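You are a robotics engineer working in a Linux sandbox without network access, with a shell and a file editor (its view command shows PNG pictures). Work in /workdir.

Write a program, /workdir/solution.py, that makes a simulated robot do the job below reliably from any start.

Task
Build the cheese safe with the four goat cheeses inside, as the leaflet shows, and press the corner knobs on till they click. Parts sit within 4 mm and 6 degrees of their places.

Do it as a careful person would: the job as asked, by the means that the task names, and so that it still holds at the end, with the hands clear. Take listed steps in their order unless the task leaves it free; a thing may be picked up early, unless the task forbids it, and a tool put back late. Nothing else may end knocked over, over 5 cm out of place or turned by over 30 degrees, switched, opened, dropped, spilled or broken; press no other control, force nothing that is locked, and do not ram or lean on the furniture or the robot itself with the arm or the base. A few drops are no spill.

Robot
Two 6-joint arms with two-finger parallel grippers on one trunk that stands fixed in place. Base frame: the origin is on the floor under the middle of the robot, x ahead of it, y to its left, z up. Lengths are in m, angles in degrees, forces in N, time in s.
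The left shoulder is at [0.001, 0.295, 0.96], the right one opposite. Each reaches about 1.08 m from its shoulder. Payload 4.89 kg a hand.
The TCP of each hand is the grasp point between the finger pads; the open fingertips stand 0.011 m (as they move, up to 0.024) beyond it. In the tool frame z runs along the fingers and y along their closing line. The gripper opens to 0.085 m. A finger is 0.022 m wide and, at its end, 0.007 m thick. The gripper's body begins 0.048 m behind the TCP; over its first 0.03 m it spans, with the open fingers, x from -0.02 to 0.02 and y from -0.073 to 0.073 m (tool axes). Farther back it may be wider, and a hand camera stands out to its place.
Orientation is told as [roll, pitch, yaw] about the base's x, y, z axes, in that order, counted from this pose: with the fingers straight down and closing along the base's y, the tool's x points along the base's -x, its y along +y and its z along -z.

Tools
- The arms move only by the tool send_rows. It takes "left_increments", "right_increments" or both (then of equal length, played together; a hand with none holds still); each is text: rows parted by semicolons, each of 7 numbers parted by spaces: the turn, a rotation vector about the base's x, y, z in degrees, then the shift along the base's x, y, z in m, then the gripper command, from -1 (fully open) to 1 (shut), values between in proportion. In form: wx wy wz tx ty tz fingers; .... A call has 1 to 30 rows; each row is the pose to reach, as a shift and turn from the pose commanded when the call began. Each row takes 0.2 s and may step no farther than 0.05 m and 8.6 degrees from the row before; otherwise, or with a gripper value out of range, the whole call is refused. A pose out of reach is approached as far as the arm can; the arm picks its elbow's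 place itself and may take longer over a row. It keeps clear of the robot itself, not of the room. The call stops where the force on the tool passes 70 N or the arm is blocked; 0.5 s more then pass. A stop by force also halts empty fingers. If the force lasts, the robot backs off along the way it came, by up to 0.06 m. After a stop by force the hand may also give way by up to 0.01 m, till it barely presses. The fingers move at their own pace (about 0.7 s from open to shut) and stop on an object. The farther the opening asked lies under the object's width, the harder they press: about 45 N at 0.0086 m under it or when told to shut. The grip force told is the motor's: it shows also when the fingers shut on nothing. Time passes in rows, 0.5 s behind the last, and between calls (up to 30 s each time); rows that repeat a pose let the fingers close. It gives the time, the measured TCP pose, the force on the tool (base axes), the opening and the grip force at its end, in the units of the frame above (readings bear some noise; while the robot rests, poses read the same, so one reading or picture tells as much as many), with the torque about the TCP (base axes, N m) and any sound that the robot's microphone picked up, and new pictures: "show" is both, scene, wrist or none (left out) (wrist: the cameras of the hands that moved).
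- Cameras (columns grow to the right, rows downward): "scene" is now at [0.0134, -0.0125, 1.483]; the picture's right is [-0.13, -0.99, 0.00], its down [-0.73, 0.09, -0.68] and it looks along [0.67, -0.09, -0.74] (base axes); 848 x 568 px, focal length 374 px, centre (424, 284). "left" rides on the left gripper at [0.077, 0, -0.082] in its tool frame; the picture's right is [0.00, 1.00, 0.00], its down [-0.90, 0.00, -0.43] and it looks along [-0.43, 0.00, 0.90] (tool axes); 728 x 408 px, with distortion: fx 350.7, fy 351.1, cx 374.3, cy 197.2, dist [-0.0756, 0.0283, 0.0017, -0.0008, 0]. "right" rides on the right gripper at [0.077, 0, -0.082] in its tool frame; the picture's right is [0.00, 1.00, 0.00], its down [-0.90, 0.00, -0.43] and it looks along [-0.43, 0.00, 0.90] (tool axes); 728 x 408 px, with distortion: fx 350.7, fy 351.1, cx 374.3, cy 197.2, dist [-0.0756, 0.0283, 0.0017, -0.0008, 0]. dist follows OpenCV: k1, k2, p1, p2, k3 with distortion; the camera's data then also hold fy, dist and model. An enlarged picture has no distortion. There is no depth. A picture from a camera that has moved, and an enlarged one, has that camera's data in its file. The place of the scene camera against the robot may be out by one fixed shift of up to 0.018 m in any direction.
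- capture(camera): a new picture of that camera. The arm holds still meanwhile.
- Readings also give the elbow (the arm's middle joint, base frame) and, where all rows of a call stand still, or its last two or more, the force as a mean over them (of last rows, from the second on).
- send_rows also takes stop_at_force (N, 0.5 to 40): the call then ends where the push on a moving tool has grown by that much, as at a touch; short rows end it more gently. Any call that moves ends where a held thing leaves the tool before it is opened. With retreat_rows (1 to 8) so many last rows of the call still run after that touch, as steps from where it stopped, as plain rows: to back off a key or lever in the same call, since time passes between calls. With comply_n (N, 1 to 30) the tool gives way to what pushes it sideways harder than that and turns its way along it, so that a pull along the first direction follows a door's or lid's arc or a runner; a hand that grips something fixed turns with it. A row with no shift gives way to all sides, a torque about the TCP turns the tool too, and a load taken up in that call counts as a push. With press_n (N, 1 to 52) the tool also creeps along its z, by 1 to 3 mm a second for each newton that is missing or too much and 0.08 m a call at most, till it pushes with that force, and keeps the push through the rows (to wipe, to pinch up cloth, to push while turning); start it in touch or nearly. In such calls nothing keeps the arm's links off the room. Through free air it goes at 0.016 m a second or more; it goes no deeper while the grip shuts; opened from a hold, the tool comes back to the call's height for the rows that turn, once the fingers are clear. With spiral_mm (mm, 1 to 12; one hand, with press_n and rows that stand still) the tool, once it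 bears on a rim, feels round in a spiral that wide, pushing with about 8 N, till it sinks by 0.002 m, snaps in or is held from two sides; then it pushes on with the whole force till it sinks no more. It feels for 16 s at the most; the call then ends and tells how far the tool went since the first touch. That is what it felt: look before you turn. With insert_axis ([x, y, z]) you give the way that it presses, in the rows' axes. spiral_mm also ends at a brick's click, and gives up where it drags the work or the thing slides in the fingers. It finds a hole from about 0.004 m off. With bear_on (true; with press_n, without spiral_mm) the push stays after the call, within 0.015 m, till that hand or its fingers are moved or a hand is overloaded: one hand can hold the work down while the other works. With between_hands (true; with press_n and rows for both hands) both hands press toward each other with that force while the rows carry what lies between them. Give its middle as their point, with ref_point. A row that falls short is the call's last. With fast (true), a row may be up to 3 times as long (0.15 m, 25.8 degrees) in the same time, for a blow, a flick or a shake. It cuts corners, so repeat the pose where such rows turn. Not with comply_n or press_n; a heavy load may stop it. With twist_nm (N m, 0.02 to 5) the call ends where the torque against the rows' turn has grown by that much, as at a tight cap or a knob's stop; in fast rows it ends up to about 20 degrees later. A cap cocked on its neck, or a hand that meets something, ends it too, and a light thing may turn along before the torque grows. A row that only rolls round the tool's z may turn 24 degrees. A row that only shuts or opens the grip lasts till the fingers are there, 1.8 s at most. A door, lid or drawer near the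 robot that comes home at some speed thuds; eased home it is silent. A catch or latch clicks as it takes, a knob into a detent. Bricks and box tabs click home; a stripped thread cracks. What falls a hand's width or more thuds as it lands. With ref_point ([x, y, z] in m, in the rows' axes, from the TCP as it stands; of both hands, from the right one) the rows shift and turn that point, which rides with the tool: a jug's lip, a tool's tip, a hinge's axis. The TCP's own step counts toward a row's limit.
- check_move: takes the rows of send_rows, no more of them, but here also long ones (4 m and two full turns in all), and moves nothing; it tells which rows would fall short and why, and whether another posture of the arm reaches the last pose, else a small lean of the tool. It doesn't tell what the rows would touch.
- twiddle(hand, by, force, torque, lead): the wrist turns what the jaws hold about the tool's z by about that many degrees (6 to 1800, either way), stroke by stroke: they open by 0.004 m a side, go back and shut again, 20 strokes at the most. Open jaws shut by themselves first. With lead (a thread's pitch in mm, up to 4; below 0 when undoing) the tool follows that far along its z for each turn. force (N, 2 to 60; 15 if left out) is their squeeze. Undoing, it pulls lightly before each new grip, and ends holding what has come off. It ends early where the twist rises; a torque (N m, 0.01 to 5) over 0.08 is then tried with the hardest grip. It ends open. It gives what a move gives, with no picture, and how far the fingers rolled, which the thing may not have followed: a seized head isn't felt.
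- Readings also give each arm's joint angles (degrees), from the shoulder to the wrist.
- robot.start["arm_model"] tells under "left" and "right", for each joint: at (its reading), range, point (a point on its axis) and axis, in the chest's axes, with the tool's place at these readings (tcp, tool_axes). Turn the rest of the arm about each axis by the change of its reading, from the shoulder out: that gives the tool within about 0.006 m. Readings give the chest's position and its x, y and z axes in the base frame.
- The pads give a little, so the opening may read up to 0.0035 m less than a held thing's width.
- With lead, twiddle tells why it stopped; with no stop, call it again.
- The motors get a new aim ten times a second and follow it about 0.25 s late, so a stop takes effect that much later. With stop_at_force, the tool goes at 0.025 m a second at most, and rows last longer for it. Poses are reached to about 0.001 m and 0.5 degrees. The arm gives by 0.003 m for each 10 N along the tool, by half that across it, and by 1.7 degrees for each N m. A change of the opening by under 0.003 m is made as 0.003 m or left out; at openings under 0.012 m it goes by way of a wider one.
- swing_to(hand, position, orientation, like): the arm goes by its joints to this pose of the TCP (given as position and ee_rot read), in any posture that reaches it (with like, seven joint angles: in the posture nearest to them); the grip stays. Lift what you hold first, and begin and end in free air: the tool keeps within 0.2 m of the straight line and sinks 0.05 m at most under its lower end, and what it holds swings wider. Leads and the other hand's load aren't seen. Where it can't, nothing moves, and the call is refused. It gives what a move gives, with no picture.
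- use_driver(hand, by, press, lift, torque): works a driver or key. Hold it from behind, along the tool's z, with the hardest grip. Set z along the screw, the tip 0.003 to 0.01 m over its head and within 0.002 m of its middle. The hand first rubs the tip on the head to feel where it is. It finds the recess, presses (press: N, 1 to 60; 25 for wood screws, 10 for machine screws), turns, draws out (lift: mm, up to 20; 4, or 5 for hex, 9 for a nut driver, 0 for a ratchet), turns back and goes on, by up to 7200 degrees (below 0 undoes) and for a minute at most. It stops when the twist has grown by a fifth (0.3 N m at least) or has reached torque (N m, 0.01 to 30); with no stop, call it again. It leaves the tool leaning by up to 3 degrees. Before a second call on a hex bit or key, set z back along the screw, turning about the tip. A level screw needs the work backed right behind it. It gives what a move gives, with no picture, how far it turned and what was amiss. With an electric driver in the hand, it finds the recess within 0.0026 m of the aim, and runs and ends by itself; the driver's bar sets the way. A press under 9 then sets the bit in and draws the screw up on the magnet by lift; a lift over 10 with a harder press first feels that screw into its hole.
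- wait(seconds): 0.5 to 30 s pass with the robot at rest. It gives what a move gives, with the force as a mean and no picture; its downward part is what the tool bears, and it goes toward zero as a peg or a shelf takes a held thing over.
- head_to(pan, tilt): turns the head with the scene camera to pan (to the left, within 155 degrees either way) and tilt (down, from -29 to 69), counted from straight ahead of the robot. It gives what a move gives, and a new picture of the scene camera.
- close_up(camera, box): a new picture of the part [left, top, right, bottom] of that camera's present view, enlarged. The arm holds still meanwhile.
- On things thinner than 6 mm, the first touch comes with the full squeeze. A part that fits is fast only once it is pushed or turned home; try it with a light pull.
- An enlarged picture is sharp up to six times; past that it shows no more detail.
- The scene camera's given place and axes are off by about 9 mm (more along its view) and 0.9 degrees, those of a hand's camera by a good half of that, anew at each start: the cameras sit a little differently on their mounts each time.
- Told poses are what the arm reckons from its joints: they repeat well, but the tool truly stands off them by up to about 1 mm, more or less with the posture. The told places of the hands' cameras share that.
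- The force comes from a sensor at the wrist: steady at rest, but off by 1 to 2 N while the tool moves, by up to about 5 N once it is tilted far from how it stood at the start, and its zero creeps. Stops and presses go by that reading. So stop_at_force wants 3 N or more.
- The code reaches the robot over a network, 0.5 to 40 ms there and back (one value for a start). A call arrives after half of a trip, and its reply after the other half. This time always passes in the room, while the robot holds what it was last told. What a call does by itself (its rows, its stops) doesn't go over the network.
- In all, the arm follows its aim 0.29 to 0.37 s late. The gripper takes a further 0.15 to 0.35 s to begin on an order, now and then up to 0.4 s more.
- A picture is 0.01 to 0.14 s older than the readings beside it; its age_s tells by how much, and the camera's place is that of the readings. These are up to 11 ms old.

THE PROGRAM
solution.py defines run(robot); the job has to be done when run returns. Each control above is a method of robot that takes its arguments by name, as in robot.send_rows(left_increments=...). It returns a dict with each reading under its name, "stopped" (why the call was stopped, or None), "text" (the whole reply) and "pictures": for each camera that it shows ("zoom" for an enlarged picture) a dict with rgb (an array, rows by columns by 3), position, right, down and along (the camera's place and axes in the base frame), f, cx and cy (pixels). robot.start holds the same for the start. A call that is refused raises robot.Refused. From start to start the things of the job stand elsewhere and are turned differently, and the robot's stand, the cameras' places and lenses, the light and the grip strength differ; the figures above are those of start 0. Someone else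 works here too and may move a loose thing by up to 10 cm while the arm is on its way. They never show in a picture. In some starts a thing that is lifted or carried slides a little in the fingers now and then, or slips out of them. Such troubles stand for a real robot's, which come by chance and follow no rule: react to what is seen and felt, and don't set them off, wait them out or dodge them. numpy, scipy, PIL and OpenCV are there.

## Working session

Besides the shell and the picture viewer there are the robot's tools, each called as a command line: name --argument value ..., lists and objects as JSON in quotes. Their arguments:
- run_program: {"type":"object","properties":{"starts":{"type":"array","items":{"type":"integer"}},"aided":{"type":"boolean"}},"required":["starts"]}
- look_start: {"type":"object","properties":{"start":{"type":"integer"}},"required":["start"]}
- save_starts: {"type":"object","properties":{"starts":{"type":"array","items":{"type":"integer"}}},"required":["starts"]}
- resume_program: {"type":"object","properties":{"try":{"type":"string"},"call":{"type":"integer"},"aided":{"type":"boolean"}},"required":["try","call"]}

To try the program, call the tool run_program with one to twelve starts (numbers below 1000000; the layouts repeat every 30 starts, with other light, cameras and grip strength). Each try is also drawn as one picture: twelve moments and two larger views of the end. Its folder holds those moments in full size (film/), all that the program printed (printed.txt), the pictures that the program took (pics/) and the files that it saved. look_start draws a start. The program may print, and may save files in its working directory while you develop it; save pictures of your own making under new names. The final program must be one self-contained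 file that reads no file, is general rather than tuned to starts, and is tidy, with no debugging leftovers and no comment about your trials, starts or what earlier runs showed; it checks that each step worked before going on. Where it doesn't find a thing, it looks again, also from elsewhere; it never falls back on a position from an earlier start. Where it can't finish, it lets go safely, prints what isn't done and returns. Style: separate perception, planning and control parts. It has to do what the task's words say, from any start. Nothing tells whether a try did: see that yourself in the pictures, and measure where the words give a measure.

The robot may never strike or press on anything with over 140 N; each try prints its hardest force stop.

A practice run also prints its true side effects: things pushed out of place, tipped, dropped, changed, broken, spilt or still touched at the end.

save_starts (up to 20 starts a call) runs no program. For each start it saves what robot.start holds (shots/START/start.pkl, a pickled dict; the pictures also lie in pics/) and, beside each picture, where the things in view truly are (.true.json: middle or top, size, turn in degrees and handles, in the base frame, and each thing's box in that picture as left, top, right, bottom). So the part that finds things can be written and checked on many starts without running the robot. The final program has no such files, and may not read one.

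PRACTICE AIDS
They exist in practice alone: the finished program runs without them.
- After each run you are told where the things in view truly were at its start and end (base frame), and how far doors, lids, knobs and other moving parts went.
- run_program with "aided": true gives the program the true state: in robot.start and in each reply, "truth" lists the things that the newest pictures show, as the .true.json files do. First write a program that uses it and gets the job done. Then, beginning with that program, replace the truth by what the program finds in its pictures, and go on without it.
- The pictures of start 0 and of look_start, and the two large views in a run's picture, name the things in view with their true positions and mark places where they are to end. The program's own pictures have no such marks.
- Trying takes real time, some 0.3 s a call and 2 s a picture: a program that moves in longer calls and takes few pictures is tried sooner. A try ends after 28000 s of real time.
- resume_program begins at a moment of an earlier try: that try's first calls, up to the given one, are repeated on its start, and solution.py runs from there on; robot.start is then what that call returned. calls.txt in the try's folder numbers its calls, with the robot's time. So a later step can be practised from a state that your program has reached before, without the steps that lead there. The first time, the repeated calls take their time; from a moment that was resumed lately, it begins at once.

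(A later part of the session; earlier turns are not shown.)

View /tmp/f4.png

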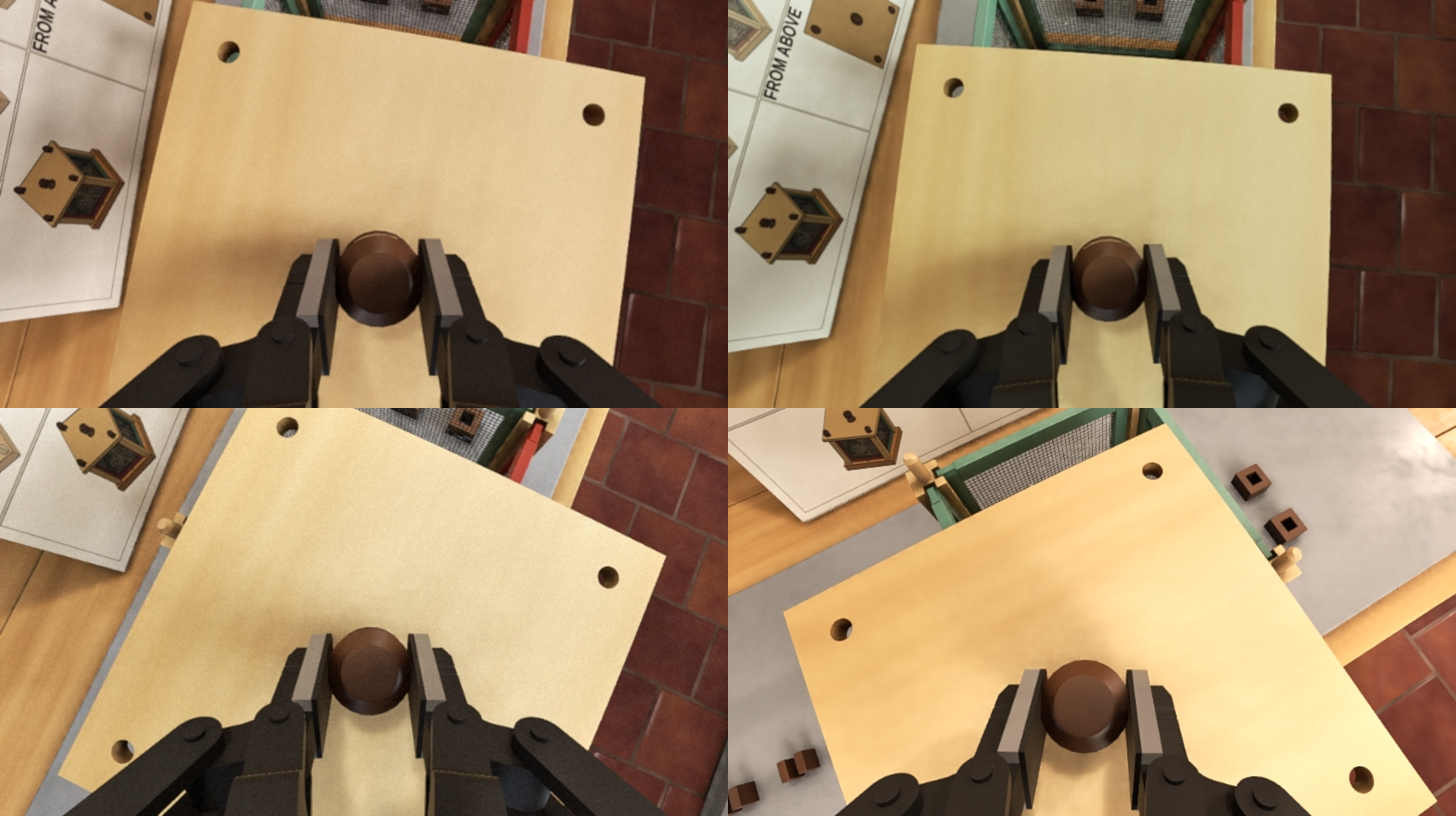

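```bash
cd /workdir; ls; wc -l src/*.py; cat src/00_head.py src/10_geom.py src/20_kit.py
```

```text
dev
pics
runs
shots
solution.py
src
start0
view
    23 src/00_head.py
   235 src/10_geom.py
   241 src/20_kit.py
   351 src/30_view.py
   178 src/35_find.py
   146 src/36_stray.py
   280 src/38_world.py
   418 src/40_plan.py
   246 src/42_rescue.py
   126 src/50_arm.py
   539 src/60_build.py
  2783 total
"""Builds the cheese safe of the leaflet with the right arm; the left one helps to set fallen parts upright.

The program has four parts: geometry (the shapes of the kit and of the hand), perception (finding
and measuring things in pictures), planning (grasps and collision-free paths) and control (moving
the arm and carrying out the leaflet's steps). Lengths are in metres, angles in degrees, forces in
newtons; a pose is a 4 x 4 matrix in the base frame unless its name says otherwise.
"""

import collections
import contextlib
import copy
import functools
import itertools
import re
from dataclasses import dataclass, field, replace

import cv2
import numpy as np
from scipy import ndimage
from scipy.optimize import linear_sum_assignment
from scipy.spatial import ConvexHull
from scipy.spatial.transform import Rotation

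# ======================================================================================
# Geometry
# ======================================================================================

X, Y, Z = np.eye(3)


def unit(vector):
    return vector / np.maximum(np.linalg.norm(vector, axis=-1, keepdims=True), 1e-12)


def dot(first, second):
    return (first * second).sum(axis=-1)


def frame(rotation, position):
    result = np.eye(4)
    result[:3, :3] = rotation
    result[:3, 3] = position
    return result


def shift(vector):
    return frame(np.eye(3), vector)


def turn(rotation_vector):
    return frame(Rotation.from_rotvec(rotation_vector, degrees=True).as_matrix(), (0, 0, 0))


def rigid(pose):
    """The pose without the rounding errors that repeated products would blow up."""
    return frame(Rotation.from_matrix(pose[:3, :3]).as_matrix(), pose[:3, 3])


def inverse(pose):
    return frame(pose[:3, :3].T, -pose[:3, :3].T @ pose[:3, 3])


def apply(pose, points):
    return np.asarray(points) @ pose[:3, :3].T + pose[:3, 3]


def apply_each(poses, points):
    return points @ poses[..., :3, :3].swapaxes(-1, -2) + poses[..., None, :3, 3]


def difference(start, end):
    """The turn and the shift, both about the base's axes, that lead from one pose to another."""
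    rotation = Rotation.from_matrix(end[:3, :3] @ start[:3, :3].T)
    return rotation.as_rotvec(degrees=True), end[:3, 3] - start[:3, 3]


def displaced(pose, rotation_vector, vector):
    return frame(turn(rotation_vector)[:3, :3] @ pose[:3, :3], pose[:3, 3] + vector)


def raised(pose, height):
    return shift(height * Z) @ pose


def at_height(pose, other):
    return raised(pose, other[2, 3] - pose[2, 3])


def yaw_of(pose):
    return np.degrees(np.arctan2(pose[1, 0], pose[0, 0]))


def levelled(pose):
    return shift(pose[:3, 3]) @ turn(yaw_of(pose) * Z)


def distance(first, second):
    return np.linalg.norm(first[:3, 3] - second[:3, 3])


def angle_between(first, second):
    return np.degrees(np.arccos(np.clip(unit(first) @ unit(second), -1, 1)))


def turn_between(first, second):
    return np.linalg.norm(difference(first, second)[0])


def tilt_of(pose):
    return np.degrees(np.arccos(pose[..., 2, 2].clip(-1, 1)))


def about(point, rotation_vector):
    return shift(point) @ turn(rotation_vector) @ shift(-np.asarray(point))


class Solid:
    """The convex hull of some points."""

    def __init__(self, points):
        hull = ConvexHull(points)
        self.corners = hull.points[hull.vertices]
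        self.triangles = hull.points[hull.simplices]
        self.planes = np.unique(hull.equations.round(7), axis=0)
        self.centre = self.corners.mean(axis=0)
        self.radius = np.linalg.norm(self.corners - self.centre, axis=1).max()
        normals = hull.equations[:, :3]
        self.edges = np.array([
            [*hull.points[np.delete(hull.simplices[face], corner)], normals[face], normals[other]]
            for face in range(len(normals)) for corner, other in enumerate(hull.neighbors[face])
            if other > face and normals[face] @ normals[other] < 0.9999])

    def gap(self, points):
        """How far points lie outside (a lower bound; negative inside)."""
        return (points @ self.planes[:, :3].T + self.planes[:, 3]).max(axis=-1)

    def hides(self, points, eye, inset):
        """Whether the solid, shrunk by inset, stands between each point and the eye."""
        height = points @ self.planes[:, :3].T + self.planes[:, 3] + inset
        rate = (eye - points) @ self.planes[:, :3].T
        crossing = -height / np.where(np.abs(rate) < 1e-12, 1e-12, rate)
        enter = np.where(rate < 0, crossing, 0).max(axis=1).clip(0)
        return enter < np.where(rate >= 0, crossing, 1).min(axis=1).clip(max=1)


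def box(xs, ys, zs):
    return Solid(list(itertools.product(xs, ys, zs)))


def block(half_x, half_y, bottom, top):
    return box((-half_x, half_x), (-half_y, half_y), (bottom, top))


def circle(radius, height, centre=(0, 0), sides=32):
    angles = np.arange(sides) * 2 * np.pi / sides
    return np.c_[centre[0] + radius * np.cos(angles), centre[1] + radius * np.sin(angles),
                 np.full(sides, height)]


def square(half, height, centre=(0, 0)):
    return np.array([[centre[0] + a * half, centre[1] + b * half, height]
                     for a, b in ((1, 1), (-1, 1), (-1, -1), (1, -1))])


def turned_solid(*profile, sides=32):
    """A convex solid of revolution from (radius, height) pairs."""
    return Solid(np.vstack([circle(radius, height, sides=sides) for radius, height in profile]))


def peg(radius, bottom, top):
    return turned_solid((radius, bottom), (radius, top), sides=16)


class Shape:
    """A union of solids, with marks (closed lines) on faces that look up."""

    PIECE = 0.002

    def __init__(self, solids, marks=()):
        self.solids = solids
        self.marks = marks
        self.corners = np.vstack([solid.corners for solid in solids])
        self.centre = (self.corners.min(axis=0) + self.corners.max(axis=0)) / 2
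        self.radius = np.linalg.norm(self.corners - self.centre, axis=1).max()

    def gap(self, points):
        return np.min([solid.gap(points) for solid in self.solids], axis=0)

    def middle(self, pose):
        return apply(pose, self.centre)

    def moved(self, pose):
        return Shape([Solid(apply(pose, solid.corners)) for solid in self.solids],
                     [apply(pose, mark) for mark in self.marks])

    def __add__(self, other):
        return Shape([*self.solids, *other.solids], [*self.marks, *other.marks])

    def skin(self):
        """Points all over the surface, corners first; the larger a solid, the wider apart."""
        points = []
        for solid in self.solids:
            pitch = np.clip(solid.radius / 3, 0.006, 0.014)
            shares = np.linspace(0, 1, int(4 * solid.radius / pitch) + 2)
            weights = np.array([[a, b, 1 - a - b] for a in shares for b in shares if a + b < 1.0001])
            cloud = np.vstack([solid.corners, (weights @ solid.triangles).reshape(-1, 3)])
            first = np.unique(np.round(cloud / pitch), axis=0, return_index=True)[1]
            points.append(cloud[np.union1d(first, np.arange(len(solid.corners)))])
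        return np.vstack(points)

    def core(self):
        """Some points that lie evenly spread in the shape."""
        points = np.random.default_rng(0).uniform(self.corners.min(axis=0), self.corners.max(axis=0), (4000, 3))
        return points[self.gap(points) < -0.001][:80]

    def _cut(self, edges):
        pieces = []
        for start, end, first, second in edges:
            count = int(np.ceil(np.linalg.norm(end - start) / self.PIECE))
            knots = np.linspace(start, end, count + 1)
            pieces += [[a, b, first, second] for a, b in zip(knots, knots[1:])]
        return np.array(pieces).reshape(-1, 4, 3)

    def pieces(self):
        """Short pieces of the union's edges and marks: two ends and two face normals each."""
        pieces = self._cut(np.vstack([solid.edges for solid in self.solids]))
        middle, first, second = pieces[:, :2].mean(axis=1), pieces[:, 2], pieces[:, 3]
        beside = [self.gap(middle + 1e-4 * unit(way)) < 0
                  for way in (first - 0.5 * second, second - 0.5 * first, first + second)]
        real = (beside[0] == beside[1]) & ~beside[2]
        lines = [[a, b, Z, Z] for mark in self.marks for a, b in zip(mark, np.roll(mark, 1, axis=0))]
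        return np.vstack([pieces[real], self._cut(lines)])

    def sharp(self):
        cosine = np.einsum("ij,ij->i", self.pieces[:, 2], self.pieces[:, 3])
        return (cosine < 0.8) | (cosine > 0.99999)

    def outline(self, eye):
        """The ends of the pieces that show as lines from the eye, given in the shape's frame."""
        facing = np.einsum("ij,ikj->ik", eye - self.pieces[:, 0], self.pieces[:, 2:]) > 0
        shown = (facing[:, 0] != facing[:, 1]) | (facing[:, 0] & self.sharp)
        return self.pieces[shown, 0], self.pieces[shown, 1]

    def hides(self, points, eye, inset):
        hidden = np.zeros(len(points), bool)
        sight = unit(points - eye)
        for solid in self.solids:
            toward = solid.centre - eye
            near = (toward @ toward - (sight @ toward) ** 2 < (solid.radius - inset) ** 2) & ~hidden
            if near.any():
                hidden[near] = solid.hides(points[near], eye, inset)
        return hidden


@dataclass(frozen=True)
class Hold:
    """How the fingers take a part. Heights count from the part's underside."""

    height: float   # middle of the stretch that the pads close on
    depth: float    # how far the fingertips reach past that
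    lowest: float   # no fingertip goes lower
    width: float    # the part's width between the pads
    opening: float  # the opening to come and go with
    step: float     # degrees between the directions in which the fingers may close
    leans: tuple    # how far the fingers may lean about that line, toward the camera's side and from it
    squeeze: float = None  # the grip force for a soft part; others get the full grip


@dataclass(frozen=True)
class Catch:
    """How the fingers can take a part that has fallen."""

    opening: float         # the opening to come with
    places: tuple          # poses on the part; the fingers come down their z and close along their y
    leans: tuple           # how far the fingers may lean about that y
    depths: tuple          # how far the fingertips may reach past a place, the best first
    skews: tuple = (0,)    # how far the pads may slant to the faces until the part is lifted
    offsets: tuple = (0,)  # how far the part may lie off their middle until they close


@dataclass(frozen=True, eq=False)
class Kind:
    """A sort of part. Its frame lies in the middle of its underside, with z up."""

    name: str
    shape: Shape         # as the cameras see it
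    body: Shape          # a simpler form, to keep clear of
    contrasts: tuple     # (upright solid, height, tone): how a section stands out from around it
    symmetry: float      # it is the same after this turn; 0 if it is round
    slots: tuple = ()    # its places in the safe, in the floor's frame
    hold: Hold = None
    catch: Catch = None
    lookalike: float = 0  # it looks much the same after this turn
    echoes: tuple = ()   # and after these shifts
    flips: tuple = ()    # and from afar, once it has fallen, after these turns about its middle
    clear: float = 0.65  # with less of its outline on edges than this, it may have fallen over
    gauze: Shape = None
    stand: Shape = None  # what props it up on the board
    travel: float = 0    # the way from where it can first touch the safe to its place
    force: float = 4     # the push with which it is put in
    press: float = 18    # the push that takes it home where it sticks
    aside: float = 0     # how far off its place it is held for the camera to see past it

    @property
    def half_width(self):
        return np.abs(self.body.corners[:, :2]).max()

    @property
    def height(self):
        return self.body.corners[:, 2].max()


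LIGHTER, BROWNER = (0.12, 0, 0), (-0.3, 0.25, -0.25)
YELLOWER, GREYER = (0, 0.1, 0), (0, -0.1, 0)
GREENER, REDDER = (0, 0, 0.15), (0, 0, -0.5)

CORNERS = ((-1, -1), (1, -1), (1, 1), (-1, 1))
POST_PITCH = 0.075
FLOOR_TOP, SLATE_TOP, RACK_TOP, WALL_TOP, ROOF_TOP, PIN_TOP = 0.03, 0.0305, 0.0415, 0.147, 0.157, 0.168


def on_each_side(offset):
    """A place at the front of the safe, and the same at its right, back and left."""
    return tuple(turn(angle * Z) @ shift(offset) for angle in (0, 90, 180, 270))


def in_each_corner(pitch, height):
    return tuple(shift((a * pitch, b * pitch, height)) for a, b in CORNERS)


def spun(heights, step):
    return tuple(shift(height * Z) @ turn(spin * Z) for height in heights for spin in range(0, 360, step))


def either_way(least, most):
    return tuple(lean for lean in range(-most, most + 1, 15) if abs(lean) >= least)


def describe_floor():
    plate, slate = block(0.095, 0.095, 0, FLOOR_TOP), block(0.063, 0.063, FLOOR_TOP, SLATE_TOP)
    holes = [square(0.0061, FLOOR_TOP, (a * POST_PITCH, b * POST_PITCH)) for a, b in CORNERS]
    return Kind("floor", Shape([plate], [square(0.063, SLATE_TOP), *holes]), Shape([plate]),
                ((plate, FLOOR_TOP, YELLOWER), (slate, SLATE_TOP, GREYER)), symmetry=90)


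def describe_rack():
    slats = [box((-0.062, 0.062), (y - 0.0055, y + 0.0055), (0.007, 0.011))
             for y in np.linspace(-0.0565, 0.0565, 8)]
    handle = [turned_solid((0.006, 0.011), (0.006, 0.05)),
              turned_solid((0.006, 0.05), (0.008, 0.057), (0.008, 0.0666), (0.004, 0.069))]
    grate = block(0.062, 0.062, 0, 0.011)
    return Kind("rack", Shape(slats + handle), Shape([grate, peg(0.008, 0.011, 0.069)]),
                ((grate, 0.011, YELLOWER),), symmetry=180, lookalike=90, slots=(shift(SLATE_TOP * Z),),
                echoes=(0.016 * Y, -0.016 * Y), flips=(90 * Z,),
                hold=Hold(0.062, 0.012, 0.02, 0.016, 0.04, 15, (-30, 30)),
                catch=Catch(0.03, spun((0.061,), 15), either_way(0, 90), (0.01,)))


def describe_cheese():
    wheel = turned_solid((0.0232, 0), (0.025, 0.005), (0.025, 0.017), (0.0235, 0.0213), (0.0231, 0.0218),
                         (0.0225, 0.022))
    return Kind("cheese", Shape([wheel]), Shape([peg(0.025, 0, 0.022)]), ((wheel, 0.018, LIGHTER),),
                symmetry=0, slots=in_each_corner(0.033, RACK_TOP), force=3, clear=0.75,
                hold=Hold(0.012, 0.008, 0.004, 0.0496, 0.062, 15, (-45, 45), squeeze=6),
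                catch=Catch(0.06, spun((0.011,), 15), either_way(0, 90), (0.008, 0.003)))


def describe_post():
    """The grooves face +x and +y."""
    span = (0.019, 0.136)
    column = [box((-0.01, 0.005), (-0.01, 0.005), span), box((0.005, 0.01), (-0.01, -0.004), span),
              box((-0.01, -0.004), (0.005, 0.01), span), box((0.004, 0.01), (0.004, 0.01), span)]
    tenon = Solid(np.vstack([square(0.0045, 0), square(0.006, 0.003), square(0.006, 0.019)]))
    pin = turned_solid((0.004, 0.136), (0.004, 0.154), (0.00225, 0.157))
    shaft, socket = block(0.01, 0.01, *span), block(0.015, 0.015, 0, 0.016)
    return Kind("post", Shape([*column, tenon, pin]), Shape([shaft, tenon, peg(0.004, 0.136, 0.157)]),
                ((socket, 0.004, BROWNER), (socket, 0.014, BROWNER),
                 (shaft, 0.03, LIGHTER), (shaft, 0.08, YELLOWER), (shaft, 0.134, LIGHTER)),
                symmetry=360, lookalike=90, slots=on_each_side((-POST_PITCH, -POST_PITCH, 0.011)),
                echoes=tuple(step * 0.01 * Z for step in (-2, -1, 1, 2)), flips=(180 * X, 90 * Z, 180 * Z, 270 * Z),
                hold=Hold(0.122, 0.013, 0.03, 0.02, 0.036, 90, (-30, 30)),
                catch=Catch(0.032, spun(np.linspace(0.028, 0.127, 12), 90), either_way(30, 150),
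                            (0.008, 0.003, -0.002, -0.0055), (0, 15, -15), (0, 0.004, -0.004)),
                stand=Shape([socket]), travel=0.019, force=8)


def describe_panel(name, tone, slots, symmetry, trim=()):
    """The panel runs along x, and -y is its outer side."""
    rails = [block(0.056, 0.0035, 0, 0.012), block(0.056, 0.0035, 0.105, 0.117)]
    stiles = [Solid([[side * x, face * (0.0035 - bevel), z] for face in (-1, 1)
                     for z, bevel in ((0, 0.0015), (0.003, 0), (0.114, 0), (0.117, 0.0015))
                     for x in (0.056, 0.0693 - bevel)]) for side in (-1, 1)]
    clips = [box((x - 0.01, x + 0.01), (-0.01, 0.01), (0, 0.013)) for x in (-0.05, 0.05)]
    joints = [np.array([(x, -0.003, 0.117), (x, 0.003, 0.117)]) for x in (-0.056, 0.056)]
    sheet = block(0.0693, 0.0035, 0, 0.117)
    edges = tuple(shift(0.0585 * Z) @ turn(side * Y) @ shift((along, 0, out - 0.006)) @ turn(spin * Z)
                  for side, out in ((0, 0.0585), (90, 0.0693), (180, 0.0585), (270, 0.0693))
                  for along in (-0.04, -0.02, 0, 0.02, 0.04) for spin in (0, 180))
    return Kind(name, Shape([*rails, *stiles, *trim], joints), Shape([sheet, *trim]),
                ((sheet, 0.007, tone), (sheet, 0.112, tone), *((stile, 0.06, tone) for stile in stiles)),
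                symmetry, slots, lookalike=180,
                echoes=tuple(step * 0.0045 * X for step in (-3, -2, -1, 1, 2, 3)),
                flips=(180 * X, 180 * Y, 180 * Z, 90 * Y), gauze=Shape([block(0.056, 0.0005, 0.012, 0.105)]),
                hold=Hold(0.111, 0.012, 0.03, 0.007, 0.026, 180, (-25, 25)), stand=Shape(clips),
                catch=Catch(0.022, edges, either_way(0, 45), (0.012, 0.007, 0.003, 0), (0, 18, -18, 32, -32),
                            (0, 0.004, -0.004)),
                travel=WALL_TOP - FLOOR_TOP, force=8)


def describe_roof():
    plate = block(0.095, 0.095, 0, 0.01)
    handle = [turned_solid((0.009, 0.01), (0.009, 0.02)),
              turned_solid((0.009, 0.02), (0.014, 0.024), (0.014, 0.036), (0.009, 0.04))]
    holes = [circle(0.0046, 0.01, (a * POST_PITCH, b * POST_PITCH), 16) for a, b in CORNERS]
    return Kind("roof", Shape([plate, *handle], [circle(0.015, 0.01), *holes]),
                Shape([plate, peg(0.014, 0.01, 0.04)]),
                ((plate, 0.01, YELLOWER), (handle[1], 0.032, BROWNER)), symmetry=90,
                slots=(shift(WALL_TOP * Z),), hold=Hold(0.03, 0.01, 0.014, 0.028, 0.05, 5, (-60, -30)),
                catch=Catch(0.042, spun((0.03,), 15), either_way(0, 75), (0.01, 0.005)),
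                travel=PIN_TOP - WALL_TOP, force=12, aside=0.1)


def describe_knob():
    dome = [(0.00985 * np.cos(angle), 0.012 + 0.011 * np.sin(angle))
            for angle in np.radians((0, 18, 36, 54, 72, 85))]
    cap = turned_solid((0.00985, 0), *dome)
    return Kind("knob", Shape([cap]), Shape([peg(0.01, 0, 0.023)]), ((cap, 0.011, BROWNER),),
                symmetry=0, slots=in_each_corner(POST_PITCH, ROOF_TOP),
                hold=Hold(0.008, 0.005, 0.003, 0.0197, 0.038, 15, (-25, 25)), clear=0.85,
                catch=Catch(0.032, spun((0.007,), 15), either_way(0, 120), (0.007, 0.0035, 0.002)),
                flips=(180 * X, *(angle * axis for angle in (45, 90, 135) for axis in circle(1, 0, sides=8))),
                travel=PIN_TOP - ROOF_TOP, force=12, press=38)


LABEL = box((-0.031, 0.031), (-0.0038, -0.003), (0.106, 0.116))
CATCH = box((-0.004, 0.004), (-0.0135, -0.003), (0.002, 0.01))
WALLS = on_each_side((0, -POST_PITCH, FLOOR_TOP))

FLOOR = describe_floor()
RACK = describe_rack()
CHEESE = describe_cheese()
POST = describe_post()
PANEL = describe_panel("gauze panel", GREENER, WALLS[1:], 180)
FRONT = describe_panel("front panel", REDDER, WALLS[:1], 360, (LABEL, CATCH))
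ROOF = describe_roof()
KNOB = describe_knob()
LEAFLET_STEPS = (RACK, CHEESE, POST, PANEL, FRONT, ROOF, KNOB)

DOWN = turn(180 * Y)
CAMERA_PLACE = np.array([0.077, 0, -0.082])
FULL_OPENING = 0.085
FINGER_HALF_WIDTH = 0.011


def fingertip(opening):
    """How far the fingertips stand beyond the tool's centre; they move on an arc."""
    return np.sqrt(0.0575 ** 2 - (opening / 2 - 0.0055) ** 2) - 0.033


def open_pads():
    """The pads of the open fingers as the hand's camera sees them: rubber and backing, with round ends."""
    tip, radius = 0.0103, 0.005
    side = [(FINGER_HALF_WIDTH, tip - 0.0375),
            *((FINGER_HALF_WIDTH - radius * (1 - np.cos(angle)), tip - radius * (1 - np.sin(angle)))
              for angle in np.radians((0, 30, 60, 90)))]
    return Shape([Solid([(a * x, b * (FULL_OPENING / 2 + y), z) for a in (-1, 1) for x, z in side for y in layer])
                  for b in (-1, 1) for layer in ((0, 0.0012), (0.0014, 0.0064))])


@functools.lru_cache(maxsize=None)
def fingers(opening):
    """The two fingers in the tool's frame: pad, finger, inner and outer link of each."""
    tip, inner, spread = fingertip(opening), opening / 2, opening / FULL_OPENING
    knuckle_y, knuckle_z = 0.064 + 0.009 * np.sqrt(spread), -0.064 - 0.024 * spread
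    pad = [(FINGER_HALF_WIDTH, inner + y, tip + z) for y in (0, 0.007) for z in (0, -0.0375)]
    finger = [(x, inner + y, tip + z) for x, y, z in (
        (0.008, 0.007, -0.008), (0.008, 0.013, -0.016), (0.0135, 0.001, -0.039), (0.0135, 0.013, -0.039),
        (0.0135, 0.031, -0.047), (0.0135, 0.031, -0.058), (0.0135, 0.001, -0.058))]
    inner_link = [(0.02, y, z) for y, z in (
        (inner + 0.003, tip - 0.04), (inner + 0.013, tip - 0.042), (inner + 0.013, tip - 0.05),
        (0.021, -0.08), (0.006, -0.08), (0.006, -0.072))]
    outer_link = [(0.022, y, z) for y, z in (
        (inner + 0.031, tip - 0.047), (knuckle_y, knuckle_z + 0.004), (knuckle_y, knuckle_z - 0.006),
        (0.03, -0.092), (0.02, -0.06))]
    return Shape([Solid([(a * x, side * y, z) for a in (-1, 1) for x, y, z in piece])
                  for side in (-1, 1) for piece in (pad, finger, inner_link, outer_link)])


@functools.lru_cache(maxsize=None)
def hand(opening):
    """The whole hand in the tool's frame: fingers, palm, body and camera."""
    camera = apply(shift(CAMERA_PLACE) @ turn(-25.4 * Y), block(0.022, 0.026, -0.032, 0.004).corners)
    return fingers(opening) + Shape([block(0.022, 0.04, -0.08, -0.048), peg(0.04, -0.15, -0.075), Solid(camera)])
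```

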